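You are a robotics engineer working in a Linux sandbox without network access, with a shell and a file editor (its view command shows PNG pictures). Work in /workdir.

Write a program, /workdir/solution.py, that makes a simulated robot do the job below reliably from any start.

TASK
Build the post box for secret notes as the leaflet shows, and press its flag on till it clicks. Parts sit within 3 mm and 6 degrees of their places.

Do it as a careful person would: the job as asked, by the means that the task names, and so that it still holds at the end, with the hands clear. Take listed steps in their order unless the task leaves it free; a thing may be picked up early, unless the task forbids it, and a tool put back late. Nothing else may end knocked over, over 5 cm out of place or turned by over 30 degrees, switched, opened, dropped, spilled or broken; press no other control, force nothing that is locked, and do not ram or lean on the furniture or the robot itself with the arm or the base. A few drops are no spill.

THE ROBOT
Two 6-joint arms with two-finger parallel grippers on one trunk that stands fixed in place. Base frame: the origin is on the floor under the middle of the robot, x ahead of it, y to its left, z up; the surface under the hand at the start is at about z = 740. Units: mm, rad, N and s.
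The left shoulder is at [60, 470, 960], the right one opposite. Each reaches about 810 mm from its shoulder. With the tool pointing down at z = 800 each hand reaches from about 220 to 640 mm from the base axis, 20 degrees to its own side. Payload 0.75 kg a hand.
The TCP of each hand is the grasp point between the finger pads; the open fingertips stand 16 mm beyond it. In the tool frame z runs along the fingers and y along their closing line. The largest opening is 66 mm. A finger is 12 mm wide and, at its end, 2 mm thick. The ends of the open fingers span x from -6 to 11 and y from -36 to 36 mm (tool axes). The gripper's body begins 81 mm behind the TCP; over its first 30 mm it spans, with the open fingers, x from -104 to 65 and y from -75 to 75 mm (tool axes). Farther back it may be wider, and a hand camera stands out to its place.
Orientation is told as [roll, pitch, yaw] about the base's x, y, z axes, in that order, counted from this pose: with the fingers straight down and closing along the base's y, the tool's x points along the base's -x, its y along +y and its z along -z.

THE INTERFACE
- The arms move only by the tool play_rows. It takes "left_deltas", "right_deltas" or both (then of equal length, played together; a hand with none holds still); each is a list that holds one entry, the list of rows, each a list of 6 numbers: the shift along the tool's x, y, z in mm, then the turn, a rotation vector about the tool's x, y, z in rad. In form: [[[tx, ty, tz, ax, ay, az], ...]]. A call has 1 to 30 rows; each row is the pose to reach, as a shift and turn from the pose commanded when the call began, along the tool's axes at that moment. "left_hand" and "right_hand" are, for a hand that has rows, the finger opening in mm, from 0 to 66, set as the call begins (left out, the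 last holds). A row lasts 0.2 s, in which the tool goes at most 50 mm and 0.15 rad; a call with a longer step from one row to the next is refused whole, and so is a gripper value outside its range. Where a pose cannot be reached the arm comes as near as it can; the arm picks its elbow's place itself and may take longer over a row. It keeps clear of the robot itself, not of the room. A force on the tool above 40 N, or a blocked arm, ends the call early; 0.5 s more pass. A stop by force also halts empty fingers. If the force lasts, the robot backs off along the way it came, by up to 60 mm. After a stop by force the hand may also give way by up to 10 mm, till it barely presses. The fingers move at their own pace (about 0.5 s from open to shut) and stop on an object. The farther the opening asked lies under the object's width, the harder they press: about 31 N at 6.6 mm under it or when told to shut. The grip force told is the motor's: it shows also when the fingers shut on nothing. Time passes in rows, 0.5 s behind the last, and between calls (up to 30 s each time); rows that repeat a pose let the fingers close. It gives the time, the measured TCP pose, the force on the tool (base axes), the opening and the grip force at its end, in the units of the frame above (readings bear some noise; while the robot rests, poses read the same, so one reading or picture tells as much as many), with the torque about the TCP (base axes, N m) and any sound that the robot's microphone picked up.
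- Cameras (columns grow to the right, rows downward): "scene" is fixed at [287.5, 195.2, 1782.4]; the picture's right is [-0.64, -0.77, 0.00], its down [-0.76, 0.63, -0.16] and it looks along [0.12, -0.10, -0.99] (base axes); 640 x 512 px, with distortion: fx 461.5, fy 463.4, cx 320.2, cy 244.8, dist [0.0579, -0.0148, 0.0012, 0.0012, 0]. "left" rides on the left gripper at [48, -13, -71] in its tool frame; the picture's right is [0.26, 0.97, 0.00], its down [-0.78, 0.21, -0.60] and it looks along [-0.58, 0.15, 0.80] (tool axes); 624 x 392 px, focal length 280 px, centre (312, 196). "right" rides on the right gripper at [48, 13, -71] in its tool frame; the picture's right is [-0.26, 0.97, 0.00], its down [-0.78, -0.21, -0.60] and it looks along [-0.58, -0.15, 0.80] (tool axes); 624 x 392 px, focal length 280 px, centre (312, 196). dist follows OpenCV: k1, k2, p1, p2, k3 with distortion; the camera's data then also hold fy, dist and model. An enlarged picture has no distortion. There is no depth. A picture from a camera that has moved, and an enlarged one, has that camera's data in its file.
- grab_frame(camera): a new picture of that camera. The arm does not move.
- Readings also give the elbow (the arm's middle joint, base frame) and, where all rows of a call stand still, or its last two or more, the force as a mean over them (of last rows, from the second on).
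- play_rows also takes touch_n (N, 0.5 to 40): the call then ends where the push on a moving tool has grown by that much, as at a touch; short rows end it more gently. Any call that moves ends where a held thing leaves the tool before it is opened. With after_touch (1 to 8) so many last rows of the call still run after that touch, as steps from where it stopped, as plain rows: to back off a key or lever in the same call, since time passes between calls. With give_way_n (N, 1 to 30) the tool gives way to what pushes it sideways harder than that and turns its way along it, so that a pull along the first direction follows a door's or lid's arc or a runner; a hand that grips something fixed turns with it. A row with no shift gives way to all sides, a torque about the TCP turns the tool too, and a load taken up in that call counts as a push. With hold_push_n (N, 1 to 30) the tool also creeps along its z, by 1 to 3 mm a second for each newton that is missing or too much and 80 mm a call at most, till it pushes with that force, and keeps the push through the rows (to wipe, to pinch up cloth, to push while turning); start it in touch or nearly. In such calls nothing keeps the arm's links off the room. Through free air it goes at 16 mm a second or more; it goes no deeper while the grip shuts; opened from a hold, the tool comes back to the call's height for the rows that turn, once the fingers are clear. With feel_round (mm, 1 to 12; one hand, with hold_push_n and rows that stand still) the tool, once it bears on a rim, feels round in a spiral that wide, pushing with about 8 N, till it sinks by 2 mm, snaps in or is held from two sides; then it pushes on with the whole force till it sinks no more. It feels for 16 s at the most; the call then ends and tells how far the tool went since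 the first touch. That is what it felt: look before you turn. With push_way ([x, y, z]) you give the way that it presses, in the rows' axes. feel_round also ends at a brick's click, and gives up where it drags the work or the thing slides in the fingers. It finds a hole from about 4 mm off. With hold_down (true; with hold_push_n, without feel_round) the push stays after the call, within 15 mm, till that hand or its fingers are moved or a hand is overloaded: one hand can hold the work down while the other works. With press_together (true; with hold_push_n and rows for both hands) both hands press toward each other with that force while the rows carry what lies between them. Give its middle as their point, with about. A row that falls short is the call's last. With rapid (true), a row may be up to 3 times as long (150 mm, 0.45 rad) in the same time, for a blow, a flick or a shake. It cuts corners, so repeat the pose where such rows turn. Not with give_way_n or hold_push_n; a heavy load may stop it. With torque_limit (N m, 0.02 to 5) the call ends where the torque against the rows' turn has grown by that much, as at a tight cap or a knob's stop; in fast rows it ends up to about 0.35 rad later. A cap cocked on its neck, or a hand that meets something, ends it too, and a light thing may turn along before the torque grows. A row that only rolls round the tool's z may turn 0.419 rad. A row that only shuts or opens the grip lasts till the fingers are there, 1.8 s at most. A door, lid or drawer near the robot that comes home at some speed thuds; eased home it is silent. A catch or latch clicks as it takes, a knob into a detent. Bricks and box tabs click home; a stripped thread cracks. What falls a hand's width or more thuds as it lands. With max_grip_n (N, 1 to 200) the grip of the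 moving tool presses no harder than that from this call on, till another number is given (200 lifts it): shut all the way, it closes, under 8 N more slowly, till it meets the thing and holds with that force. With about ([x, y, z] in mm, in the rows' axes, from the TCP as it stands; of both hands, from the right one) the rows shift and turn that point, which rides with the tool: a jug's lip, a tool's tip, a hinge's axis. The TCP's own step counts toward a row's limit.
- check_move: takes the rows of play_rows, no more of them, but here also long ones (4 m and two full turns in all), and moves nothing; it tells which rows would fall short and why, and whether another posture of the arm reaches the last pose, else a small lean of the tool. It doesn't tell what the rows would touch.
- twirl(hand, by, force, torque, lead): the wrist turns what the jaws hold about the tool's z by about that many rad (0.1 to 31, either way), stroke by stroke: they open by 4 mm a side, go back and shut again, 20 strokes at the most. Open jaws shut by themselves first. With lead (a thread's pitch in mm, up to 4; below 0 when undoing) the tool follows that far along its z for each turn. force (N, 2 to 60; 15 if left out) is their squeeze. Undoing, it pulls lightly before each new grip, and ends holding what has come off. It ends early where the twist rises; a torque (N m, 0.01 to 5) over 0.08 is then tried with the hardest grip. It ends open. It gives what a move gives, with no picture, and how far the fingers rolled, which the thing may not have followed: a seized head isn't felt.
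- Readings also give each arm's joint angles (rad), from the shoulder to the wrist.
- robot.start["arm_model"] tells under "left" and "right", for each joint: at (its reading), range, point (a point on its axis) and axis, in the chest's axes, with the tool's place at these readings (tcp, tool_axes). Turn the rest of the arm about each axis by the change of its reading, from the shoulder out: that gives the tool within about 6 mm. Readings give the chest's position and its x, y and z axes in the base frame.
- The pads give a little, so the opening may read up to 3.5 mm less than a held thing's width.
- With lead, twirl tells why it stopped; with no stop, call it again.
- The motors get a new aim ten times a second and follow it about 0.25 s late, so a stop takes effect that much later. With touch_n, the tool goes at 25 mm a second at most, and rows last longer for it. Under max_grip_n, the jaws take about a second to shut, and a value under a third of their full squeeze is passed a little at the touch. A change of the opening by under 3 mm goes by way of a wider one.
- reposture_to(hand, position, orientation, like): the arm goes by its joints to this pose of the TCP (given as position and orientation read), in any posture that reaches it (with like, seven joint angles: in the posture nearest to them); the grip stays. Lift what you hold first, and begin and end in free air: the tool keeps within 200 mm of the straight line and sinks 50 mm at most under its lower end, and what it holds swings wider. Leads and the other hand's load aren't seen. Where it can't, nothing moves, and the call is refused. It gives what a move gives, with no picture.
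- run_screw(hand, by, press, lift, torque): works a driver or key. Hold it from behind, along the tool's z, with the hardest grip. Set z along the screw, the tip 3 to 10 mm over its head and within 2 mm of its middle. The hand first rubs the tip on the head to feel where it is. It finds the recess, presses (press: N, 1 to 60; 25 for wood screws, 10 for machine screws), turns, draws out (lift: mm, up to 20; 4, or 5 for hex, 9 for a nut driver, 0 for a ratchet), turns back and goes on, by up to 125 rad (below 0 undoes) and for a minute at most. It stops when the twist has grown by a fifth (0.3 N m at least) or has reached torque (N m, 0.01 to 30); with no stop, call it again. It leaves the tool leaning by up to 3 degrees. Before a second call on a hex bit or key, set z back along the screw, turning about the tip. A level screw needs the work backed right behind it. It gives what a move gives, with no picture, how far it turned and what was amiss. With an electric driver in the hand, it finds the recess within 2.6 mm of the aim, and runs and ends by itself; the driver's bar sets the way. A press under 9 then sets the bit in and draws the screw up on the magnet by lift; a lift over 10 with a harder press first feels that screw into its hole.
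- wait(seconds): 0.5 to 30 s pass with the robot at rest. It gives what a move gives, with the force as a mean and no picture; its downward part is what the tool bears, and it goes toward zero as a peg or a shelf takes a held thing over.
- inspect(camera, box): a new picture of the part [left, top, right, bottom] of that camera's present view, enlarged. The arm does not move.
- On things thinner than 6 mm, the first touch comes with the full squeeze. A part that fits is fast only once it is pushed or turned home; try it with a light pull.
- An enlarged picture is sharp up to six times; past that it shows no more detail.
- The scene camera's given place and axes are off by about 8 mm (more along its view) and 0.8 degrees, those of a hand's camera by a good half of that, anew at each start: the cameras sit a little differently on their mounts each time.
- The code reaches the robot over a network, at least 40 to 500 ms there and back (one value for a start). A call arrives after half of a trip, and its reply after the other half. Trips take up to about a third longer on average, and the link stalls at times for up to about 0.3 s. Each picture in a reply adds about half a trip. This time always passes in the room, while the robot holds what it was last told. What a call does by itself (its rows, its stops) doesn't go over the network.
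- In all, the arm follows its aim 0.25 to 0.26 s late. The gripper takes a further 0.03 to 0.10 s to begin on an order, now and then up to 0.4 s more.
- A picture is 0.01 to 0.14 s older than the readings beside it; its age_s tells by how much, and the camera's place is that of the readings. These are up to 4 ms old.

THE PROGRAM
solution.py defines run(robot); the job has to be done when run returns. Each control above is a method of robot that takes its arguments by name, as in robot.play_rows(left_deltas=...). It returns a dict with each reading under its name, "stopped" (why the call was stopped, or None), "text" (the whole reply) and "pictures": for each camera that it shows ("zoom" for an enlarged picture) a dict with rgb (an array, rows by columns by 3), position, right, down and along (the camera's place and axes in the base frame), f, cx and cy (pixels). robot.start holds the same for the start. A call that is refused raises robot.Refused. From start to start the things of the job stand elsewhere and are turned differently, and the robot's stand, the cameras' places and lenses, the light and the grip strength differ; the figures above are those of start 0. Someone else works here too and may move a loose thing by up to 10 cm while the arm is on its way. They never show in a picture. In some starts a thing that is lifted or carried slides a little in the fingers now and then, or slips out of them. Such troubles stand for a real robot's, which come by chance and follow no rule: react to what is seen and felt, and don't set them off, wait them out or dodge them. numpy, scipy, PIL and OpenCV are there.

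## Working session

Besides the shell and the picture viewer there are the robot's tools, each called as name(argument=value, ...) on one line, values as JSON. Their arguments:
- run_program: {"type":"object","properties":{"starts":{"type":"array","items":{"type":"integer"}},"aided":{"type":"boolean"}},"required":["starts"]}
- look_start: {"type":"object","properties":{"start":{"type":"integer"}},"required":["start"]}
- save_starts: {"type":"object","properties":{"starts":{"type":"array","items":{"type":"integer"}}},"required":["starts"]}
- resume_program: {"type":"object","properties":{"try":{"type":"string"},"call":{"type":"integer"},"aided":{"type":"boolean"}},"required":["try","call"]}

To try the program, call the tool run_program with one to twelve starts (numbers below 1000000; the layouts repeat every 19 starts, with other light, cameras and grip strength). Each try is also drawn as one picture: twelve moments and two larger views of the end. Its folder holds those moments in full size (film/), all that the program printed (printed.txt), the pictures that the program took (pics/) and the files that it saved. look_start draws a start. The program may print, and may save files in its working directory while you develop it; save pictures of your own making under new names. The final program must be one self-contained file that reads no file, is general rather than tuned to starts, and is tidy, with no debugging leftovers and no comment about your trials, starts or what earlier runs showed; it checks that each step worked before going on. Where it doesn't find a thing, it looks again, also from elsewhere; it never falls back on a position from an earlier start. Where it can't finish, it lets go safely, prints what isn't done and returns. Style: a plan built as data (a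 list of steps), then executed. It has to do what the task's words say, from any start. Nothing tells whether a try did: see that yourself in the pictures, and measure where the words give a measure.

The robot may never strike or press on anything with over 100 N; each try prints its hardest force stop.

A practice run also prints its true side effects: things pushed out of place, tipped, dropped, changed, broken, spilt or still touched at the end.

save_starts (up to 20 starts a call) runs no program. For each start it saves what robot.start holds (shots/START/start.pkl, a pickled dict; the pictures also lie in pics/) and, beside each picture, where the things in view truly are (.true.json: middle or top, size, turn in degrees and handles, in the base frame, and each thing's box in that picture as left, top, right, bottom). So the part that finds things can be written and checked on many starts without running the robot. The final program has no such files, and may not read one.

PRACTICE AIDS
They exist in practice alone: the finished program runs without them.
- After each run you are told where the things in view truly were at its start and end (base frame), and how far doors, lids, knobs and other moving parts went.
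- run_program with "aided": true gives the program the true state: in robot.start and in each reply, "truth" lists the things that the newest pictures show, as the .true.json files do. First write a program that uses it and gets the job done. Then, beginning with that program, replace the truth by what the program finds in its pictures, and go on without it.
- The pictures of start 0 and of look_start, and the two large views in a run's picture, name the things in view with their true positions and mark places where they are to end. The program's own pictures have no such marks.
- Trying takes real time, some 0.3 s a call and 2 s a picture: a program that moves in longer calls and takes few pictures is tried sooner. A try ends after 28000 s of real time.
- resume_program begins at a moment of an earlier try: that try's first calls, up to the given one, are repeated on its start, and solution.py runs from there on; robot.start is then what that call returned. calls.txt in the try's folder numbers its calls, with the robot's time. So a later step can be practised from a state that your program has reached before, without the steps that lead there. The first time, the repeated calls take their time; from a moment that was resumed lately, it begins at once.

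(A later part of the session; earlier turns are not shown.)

```bash
cd /workdir; cat dev/src/80_job.py
```

```text
# ---------------------------------------------------------------- the job

# How a part may slip between the pads: shifts along the tool's axes and a swing about the closing line.
SLIPS = grid(np.arange(-5, 6) * 1.5, (-1, 0, 1), np.arange(-4, 9) * 1.5, np.arange(-12, 13) * 0.03)
SLIP_FRAMES = np.array([pose(slip[:3], pitch(slip[3])) for slip in SLIPS])
SWAY = {"roof": (0.03, 0.08, 0.05), "flag": (0.008, 0.08, 0.02)}  # round things may also turn in the fingers


def slipped_frames(views, arm, others):
    """The few frames that the held part most likely has, going by the pictures."""
    frames = arm.tool @ inv(arm.grasp.frame) @ arm.grasp.pinch @ SLIP_FRAMES @ inv(arm.grasp.pinch)
    merits = sum(edge_merits(view, arm.load, others, frames) for view in views)
    merits -= 0.03 * norm(SLIPS / (6, 2, 8, 0.2), axis=1)
    for _ in range(4):
        yield frames[merits.argmax()]
        merits[norm((SLIPS - SLIPS[merits.argmax()]) / (2.5, 2.5, 2.5, 0.06), axis=1) < 1.3] = -np.inf


class Job(Lookout):
    """The steps that build the box."""

    # picking up and putting down

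    def spot(self, arm, part):
        """Looks at a part from the hand, if need be again from farther back, and corrects its pose.
        Tells whether it is there."""
        root, was = part.holder or part, (part.holder or part).frame
        spreads = (10, 10, 1), (0.004, 0.004, 0.05 if part.kind == "flag" else 0.15)
        guesses = [nudged(was, np.array([x, y, 0, 0, 0, yaw]))
                   for x, y, yaw in grid((0, -12, 12), (0, -12, 12), (0, -0.05, 0.05))]
        for back in (0, 70):
            if back:
                arm.move(arm.raised(drawn_back(arm.tool, back), TABLE))
            view = arm.picture(np.vstack([body.corners for body in self.group(part)]), 25)
            fit = self.locate(view, root, guesses, 10, [*self.things, arm.body()], spreads)
            note(fit, "spot", round(fit.support([part]), 2), part.position, np.degrees(wrap(yaw_of(root.frame) - yaw_of(was))).round(1))
            if min(fit.support(), fit.support([part])) > 0.5:
                return True
            self.put(root, was)
        return False

    def seize(self, arm, part, grasp):
        """Closes the fingers on a part."""
        self.park(arm.partner)
        self.travel(arm, drawn_back(part.frame @ grasp.frame, STANDOFF), opening=OPEN)
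        if not self.spot(arm, part):
            raise Trouble(f"the {part.kind} is not where it was")
        tool = part.frame @ grasp.frame
        if norm(rotvec(tool[:3, :3].T @ arm.tool[:3, :3])) > 0.3 or not arm.reaches(tool, -4):
            raise Trouble(f"the {part.kind} doesn't stand as it seemed to")
        arm.grasp = grasp
        if part.kind == "base" and grasp.pinch[2, 3] < BASE_TOP:
            arm.move(shifted(tool, UP * 30), 10, opening=grasp.opening)
            arm.settle(shifted(tool, UP * 30), 2.0)
            arm.plumb(-6, 1.0)
            for height in (20, 16, 13, 10, 5, 0):
                if arm.tool[2, 3] > tool[2, 3] + height:
                    arm.sink(shifted(tool, UP * height), (0, 0, 16))
        else:
            arm.move(drawn_back(tool, 50), opening=grasp.opening)
            arm.settle(drawn_back(tool, 42), 1.5)
            arm.move(tool, 4)
            arm.settle(tool, (1.0, 1.0, 1.3), tries=4 * (norm(arm.tool[:3, 3] - tool[:3, 3]) < 7))
        note(arm, "down", tool)
        if norm(arm.tool[:3, 3] - tool[:3, 3]) > 5.5:
            raise Trouble(f"the fingers met something at the {part.kind}")
        arm.fingers(0)
        note(arm, "closed", tool)
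        if abs(arm.width - grasp.width + 1) > min(3.5, grasp.width / 2):
            raise Trouble(f"the fingers missed the {part.kind}")
        slip = difference(inv(arm.tool) @ part.frame @ grasp.pinch, inv(grasp.frame) @ grasp.pinch)
        arm.grip = nudged(inv(grasp.frame) @ grasp.pinch, slip * (1, 0, 1, 0, 1, 0)) @ inv(grasp.pinch)
        arm.opening = grasp.width

    def pick(self, arm, part, grasp):
        self.seize(arm, part, grasp)
        arm.load, arm.clicked, part.holder = part, False, None
        arm.move(shifted(arm.tool, UP * 25), 6)

    def let_go(self, arm):
        """Opens the fingers and draws them back."""
        arm.load = None
        arm.fingers(arm.grasp.opening)
        arm.move(drawn_back(arm.tool, 55), 6)
        arm.grasp = None

    def put_down(self, arm, path=()):
        """Puts the held part on a free spot, off the base's path."""
        part, grasp = arm.load, arm.grasp.at(inv(arm.grip))
        frame = self.resting_place(arm, part, grasp, path)
        if frame is None:
            hanging = pose(rotation=DOWNWARD) @ arm.grip
            rest = shifted(hanging, -UP * apply(hanging, part.shape.points)[:, 2].min())
            frame = self.spare_place(arm, part, grasp, (), rest)
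        if frame is None:
            raise Trouble(f"no room to put the {part.kind} down")

        def offset():
            return part.middle - apply(frame, part.shape.middle)

        self.park(arm.partner)
        self.travel(arm, shifted(frame, UP * 28) @ inv(arm.grip))
        arm.settle(shifted(frame, UP * 23) @ inv(arm.grip), 3.0)
        arm.plumb(12 - offset()[2], 1.5)
        idle = arm.force[2]
        for _ in range(12):
            if offset()[2] < -6 or arm.force[2] > idle + (2.5 if offset()[2] < 3 else 6):
                break
            arm.plumb(-2.5, 0.5)
            note(arm, "put", None, offset())
        part.frame = shifted(frame, offset() * (1, 1, 0))
        self.let_go(arm)
        self.look_at(arm, part, self.besides(part))
        if not self.spot(arm, part):
            raise Trouble(f"the {part.kind} doesn't stand where it was put")
        part.frame = shifted(part.frame, UP * (frame[2, 3] - part.position[2]))

    def stand_up(self):
        """Stands fallen parts up again, as far as they can be reached."""
        for part in self.standing * 2:
            way = self.righting(part) if part.kind in LYING and part.fallen else None
            if way:
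                note("righting", way[0].name, part.kind, way[2].pinch[:3, 3], np.degrees(np.arccos(-way[2].frame[2, 2])).round())
                self.pick(*way)
                self.put_down(way[0])

    def move_aside(self, parts, path=()):
        """Moves one of the parts to where it is out of the way and easily taken; tells whether it could."""
        way = self.clearing(parts, path)
        if way:
            self.pick(*way)
            self.put_down(way[0], path)
        return bool(way)

    def slide_base(self, arm, grasp, path):
        """Draws the base along a path, the gripped spot lifted a little."""
        note("slide", arm.name, place_of(path[0]), place_of(path[-1]), grasp.pinch[:3, 3], round(grasp.cost, 2))
        self.seize(arm, self.base, grasp)
        grip = inv(upright(*place_of(self.base.frame))) @ arm.tool
        tools = [arm.tool] + [shifted(frame @ grip, UP * 3) for frame in (upright(*place_of(self.base.frame)), *path[3:])]
        arm.follow([step for start, end in itertools.pairwise(tools) for step in line(start, end, 3)])
        arm.settle(path[-1] @ grip, 3.0)
        note(arm, "slid", path[-1] @ grip)
        self.put(self.base, upright(*place_of(arm.tool @ inv(grip))))
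        self.let_go(arm)
        arm.fingers(OPEN)
        if not self.spot(arm, self.base):
            raise Trouble("the base did not come along")

    def make_room(self, kind):
        """Clears the flag away and slides the base as needed; gives the choice for the next part of this kind."""
        self.lay_down(kind)
        if kind not in ("roof", "flag") and len(self.free_arms) == 2:
            self.move_aside([flag for flag in self.loose("flag") if self.in_the_way(flag)])
        stuck, choice = [], self.choose(kind, self.ways(kind))
        for _ in range(10 * (kind != "flag")):
            path, blockers = self.slide_path(kind, choice[0] <= HANDY, stuck)
            handle = self.best_handle(path) if path and not blockers else None
            if handle:
                self.slide_base(*handle)
            elif blockers and not self.move_aside(blockers, path):
                stuck += blockers
            choice = self.choose(kind, self.ways(kind))
            if not handle and not blockers:
                break
        if choice[0] > 2 and kind not in WALLS:
            holders = [arm for arm in self.arms if arm.load]
            if holders:
                self.put_down(holders[0])
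            else:
                self.move_aside(self.loose(kind))
            choice = self.choose(kind, self.ways(kind))
        if choice[0] == np.inf:
            raise Trouble(f"no way to bring the {kind} to its seat")
        return choice

    # putting in

    def target(self, kind, seat):
        """Where a seat is, going by the parts that it enters."""
        holders = [thing for thing in self.box[1:] if thing.kind == ("roof" if kind == "flag" else "post")]
        if kind == "post":
            return self.base.frame @ seat
        if kind in WALLS:
            holders = sorted(holders, key=lambda post: norm(post.seat[:3, 3] - seat[:3, 3]))[:2]
        top = (0, 0, KNOB_TOP if kind == "flag" else POST_HEIGHT)
        ideal = np.array([apply(self.base.frame @ holder.seat, top) for holder in holders])
        actual = np.array([apply(holder.frame, top) for holder in holders])
        arms = ideal - ideal.mean(0)
        twist = np.cross(arms, actual - ideal)[:, 2].sum() / max((arms ** 2).sum(), 1)
        return nudged(self.base.frame @ seat, np.r_[(actual - ideal).mean(0), 0, 0, twist])

    def watch(self, arm, seat):
        """Brings the other hand's camera to where it sees the held part enter its seat."""
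        watcher, kind = arm.partner, arm.load.kind
        target = self.base.frame @ seat
        mouth = apply(target, np.c_[rectangle(*np.add(FOOT[kind], 5)), np.full(4, DEPTH[kind] + 1)])
        hands = [arm.body(), arm.body(target @ inv(arm.grip))]
        middle = mouth.mean(0) + UP * (0 if kind in ("roof", "flag") else 20)
        toward = middle - watcher.shoulder
        radial, own = math.atan2(toward[1], toward[0]), yaw_of(arm.tool @ pose(rotation=DOWNWARD))
        ranked = []
        for azimuth, elevation, distance in grid(radial + np.linspace(-1.5, 1.5, 17), (0.3, 0.45, 0.6, 0.75, 0.9),
                                                 (230, 270, 320)):
            frame = watcher.viewpoint(middle, distance, azimuth, elevation)
            if watcher.reaches(frame, 5):
                eye, hidden = (frame @ watcher.mount)[:3, 3], np.zeros(len(mouth), bool)
                for body in self.besides(arm.load) + hands[:1]:
                    hidden |= body.hides(mouth, eye, -0.5)
                if kind in WALLS:
                    angle = abs(abs(wrap(azimuth - yaw_of(target) + QUARTER, np.pi)) - 0.4)
                else:
                    angle = 0.4 * abs(math.cos(azimuth - own))
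                ranked.append((3 * hidden.mean() + distance / 300 + angle + 0.1 * abs(azimuth - radial)
                               + 2 * abs(elevation - {"roof": 0.3, "flag": 0.45}.get(kind, 0.7)), frame))
        for _, frame in sorted(ranked, key=lambda entry: entry[0] + self.whim()):
            if clearance(frame, OPEN, self.besides() + hands) > 25:
                self.travel(watcher, frame, opening=OPEN)
                watcher.seen_mount = watcher.mount
                return
        raise Trouble("no place to watch from")

    def resting(self, shift):
        """The prior of the base: it lies on the table, about where it was."""
        return Prior(self.base, (shift, shift, 1.5), (0.008, 0.008, 0.03), frame=upright(*place_of(self.base.frame)))

    def gauge(self, arm, search=5.0):
        """Measures the held part, which may have slipped in the fingers, and the box together, from both hands."""
        part, watcher, box = arm.load, arm.partner, self.box
        points = np.vstack([body.corners for body in (part, *box)])
        views = [arm.picture(points, 5 + search), watcher.picture(points, 5 + search)]
        camera, others = views[1].camera, [*self.things, arm.body(), watcher.body()]
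        camera.frame = watcher.tool @ watcher.seen_mount
        before = Poses(camera, part, *box)
        priors = [self.resting(3 + search), Prior(camera, 4, 0.008), *seat_priors(box[1:])]
        for reach in (search, 18, 30):
            before.restore()
            fit = Fit(views, box, priors, others, (7, 4), [box], reach)
            if fit.support() > 0.6:
                break
        aligned = Prior(camera, fit.uncertainty(camera)[:3].max(), 0.001)

        def held():
            if part.kind == "flag":
                part.frame = pennant_facing(views[0], part, 30)
            return Prior(part, (2, 1, 2), SWAY.get(part.kind, (0.012, 0.08, 0.012)), pivot=arm.grasp.pinch)

        def merit(fit):
            return min(fit.support([part]), fit.support([part], views[1]) + 0.1)

        def tried(frame, bonus=0.0):
            camera.frame, part.frame = aligned.frame, frame
            return merit(Fit(views, [part], [held(), aligned], others, (8, 5, 3, 2))) + bonus, Poses(camera, part)

        guesses = list(slipped_frames(views, arm, others))
        results = [tried(part.frame, 0.03), *map(tried, guesses)]
        max(results, key=lambda result: result[0])[1].restore()
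        for body in box:
            body.frame = camera.frame @ inv(aligned.frame) @ body.frame
        fit = Fit(views, [part, *box], [*priors, held()], others, (5, 3, 2))
        note(fit, "gauge", part, box, [round(r[0], 2) for r in results], reach, aligned.spread[0].round(1))
        if min(merit(fit), fit.support(box)) <= 0.35 - 0.02 * self.setbacks:
            before.restore()
            raise Trouble(f"can't make out the {part.kind} at the box")
        watcher.seen_mount, arm.grip = inv(watcher.tool) @ camera.frame, inv(arm.tool) @ part.frame

    def offset(self, part, seat):
        """How far a part is from its seat, in the seat's axes."""
        return difference(inv(self.target(part.kind, seat)) @ part.frame, np.eye(4))

    def over(self, arm, seat, height):
        """The tool frame that holds the part this high over its seat."""
        return self.target(arm.load.kind, seat) @ pose((0, 0, height)) @ inv(arm.grip)

    def height(self, part, seat):
        """How far the highest corner of a part's foot is above its seat."""
        foot = np.c_[rectangle(*FOOT[part.kind]), np.zeros(4)]
        return apply(inv(self.target(part.kind, seat)) @ part.frame, foot)[:, 2].max()

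    def descend(self, arm, seat, height, step=0.35):
        arm.sink(self.over(arm, seat, height), arm.grip[:3, 3], step)
        note(arm, "sink", self.offset(arm.load, seat))

    def enter(self, arm, seat):
        """Lines the held part up on a slow way down and tries it lightly in its seat; tells whether it went in."""
        part, depth = arm.load, DEPTH[arm.load.kind]
        if not arm.trim.any() or np.abs(arm.trim).max() > 0.02 or tilt_of(part.frame) > 0.03:
            arm.move(self.over(arm, seat, depth + HOVER), 6)
            arm.settle(self.over(arm, seat, depth + HOVER), 2.0, arm.grip[:3, 3])
        arm.plumb(-6, 1.0)
        for height in (12, 9):
            self.descend(arm, seat, depth + height)
        self.gauge(arm)
        note(arm, "ready", self.offset(part, seat))
        for height in (6, 3.5, 1.5, -1.5, -4.5):
            if self.offset(part, seat)[2] > depth + height:
                self.descend(arm, seat, depth + height)
        self.gauge(arm)
        note(arm, "tried", self.offset(part, seat), self.height(part, seat).round(1))
        return arm.clicked or (self.height(part, seat) < depth - 2 and norm(self.offset(part, seat)[:2]) < 4)

    def sway(self, arm, seat):
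        """Sways a wall across its grooves, so that an edge that rides on a groove's lip drops in.
        Near the top it goes on down meanwhile."""
        for aside in (5, -7.5, 1.5):
            height = self.offset(arm.load, seat)[2]
            drop, width = (5, 1.0) if height > 50 else (0, 1.3)
            self.descend(arm, seat @ pose((aside * width, 0, 0)), height - drop, 0.6)

    def press_home(self, arm, seat):
        """Lowers a part that has entered, with more force only where it resists; tells whether it got home.
        The flag is home when it clicks."""
        part, clicks = arm.load, arm.load.kind == "flag"
        for push in (5, 9, 15, 22, 28)[:4 + clicks]:
            if part.kind in WALLS and self.offset(part, seat)[2] > 8:
                self.sway(arm, seat)
            for _ in range(15):
                height = self.offset(part, seat)[2]
                if arm.clicked if clicks else height < -2.5 or (height < 1.5 and arm.force[2] > 3.5) \
                        or (height < 3 and arm.force[2] > 9 and part.kind != "roof"):
                    return True
                if arm.force[2] > push:
                    break
                if height > 10:
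                    self.descend(arm, seat, max(height - 20, 6), 1.2)
                else:
                    self.descend(arm, seat, height - 3.5, 0.5)
            self.gauge(arm)
            note(arm, "pressed", self.offset(part, seat), self.height(part, seat).round(1))
            if norm(self.offset(part, seat)[:2]) > 4 or tilt_of(part.frame) > 0.08:
                break
        return False

    def withdraw(self, arm, seat):
        """Draws the part back up over its seat, unless the box comes along; tells whether it came free."""
        part, depth = arm.load, DEPTH[arm.load.kind]
        if self.offset(part, seat)[2] < depth - 6:
            arm.move(shifted(arm.tool, UP * 12), 1)
            self.gauge(arm, 12)
            lifted = self.base.position[2] - TABLE
            note(arm, "lifted", self.offset(part, seat), lifted)
            if lifted > 4:
                arm.plumb(-lifted - 2, 1)
                self.gauge(arm, 12)
                return False
        arm.plumb(depth + HOVER - self.offset(part, seat)[2], 2)
        return True

    def insert(self, arm, seat):
        part, top, free = arm.load, DEPTH[arm.load.kind] + HOVER, True
        self.park(arm.partner)
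        self.travel(arm, self.over(arm, seat, top))
        self.watch(arm, seat)
        self.gauge(arm, 12)
        for _ in range(15):
            if not all(arm.reaches(self.over(arm, seat, height), -4) for height in (0, top - HOVER / 2)):
                raise Trouble(f"the {part.kind} has turned in the fingers")
            if (not free or self.enter(arm, seat)) and self.press_home(arm, seat):
                return
            free = self.withdraw(arm, seat)
        raise Trouble(f"the {part.kind} won't go in")

    def examine(self, arm, part):
        """Looks the box over from both hands and makes sure that a part sits in its seat."""
        box, watcher = self.box, arm.partner
        points = np.vstack([body.corners for body in box])
        views = [arm.picture(points, 12), watcher.picture(points, 12)]
        views[1].camera.frame = watcher.tool @ watcher.seen_mount
        others = [*self.things, arm.body(), watcher.body()]
        rest = [body for body in box if body is not part]
        priors = [self.resting(10), Prior(views[1].camera, 4, 0.008), *seat_priors(rest[1:])]
        seated = Fit(views, box, priors + seat_priors([part]), others, (7, 5, 3, 2), [box], 10).support([part])
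        frames = {body: body.frame for body in box}
        priors.append(Prior(part, 4, 0.06, self.base, part.seat))
        fit = Fit(views, box, priors, others, (9, 7, 5, 3, 2), [rest, [part]], 8)
        middle = pose(part.shape.middle)
        error = difference(inv(self.base.frame @ part.seat @ middle) @ part.frame @ middle, np.eye(4))
        note(fit, "examine", round(seated, 2), round(fit.support([part]), 2), error[:3], np.degrees(error[3:]))
        near = (np.abs(error) < (2.5, 2.5, 2.0, 0.03, 0.03, 0.08)).all() and fit.support([part]) > 0.45
        part.home = arm.clicked or near or seated > max(fit.support([part]) - 0.03, 0.6)
        if not part.home:
            part.seat = inv(self.base.frame) @ part.frame
            raise Trouble(f"the {part.kind} doesn't sit right")
        for body, frame in frames.items():
            body.frame = frame

    def build_in(self, kind, count):
        """Sees to it that so many parts of a kind are in the box."""
        while sum(part.kind == kind and part.home for part in self.box) < count:
            cost, arm, part, grasp, seat = self.make_room(kind)
            note("build", arm.name, kind, round(float(cost), 2), part.position, seat[:3, 3], grasp.pinch[:3, 3], np.degrees(np.arccos(-grasp.frame[2, 2])).round())
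            if not arm.load:
                self.pick(arm, part, grasp)
            self.insert(arm, seat)
            part.holder, part.seat, part.frame = self.base, seat, self.target(kind, seat)
            self.let_go(arm)
            self.examine(arm, part)

    # when things go wrong

    def back_off(self):
        """Takes the hands out of the work; a held part comes along."""
        for arm in self.arms:
            if arm.load:
                arm.move(shifted(arm.tool, UP * max(TABLE + 125 - arm.load.position[2], 5)), 4)
            elif arm.grasp:
                self.let_go(arm)

    def recover(self):
        self.back_off()
        self.survey()
        self.stand_up()

    def hands_clear(self):
        self.back_off()
        for arm in self.arms:
            self.park(arm)

    def lay_down(self, kept=None):
        """Puts down what the hands hold, but for a part of the kept kind."""
        for arm in self.arms:
            if arm.load and arm.load.kind != kept:
                self.put_down(arm)
```

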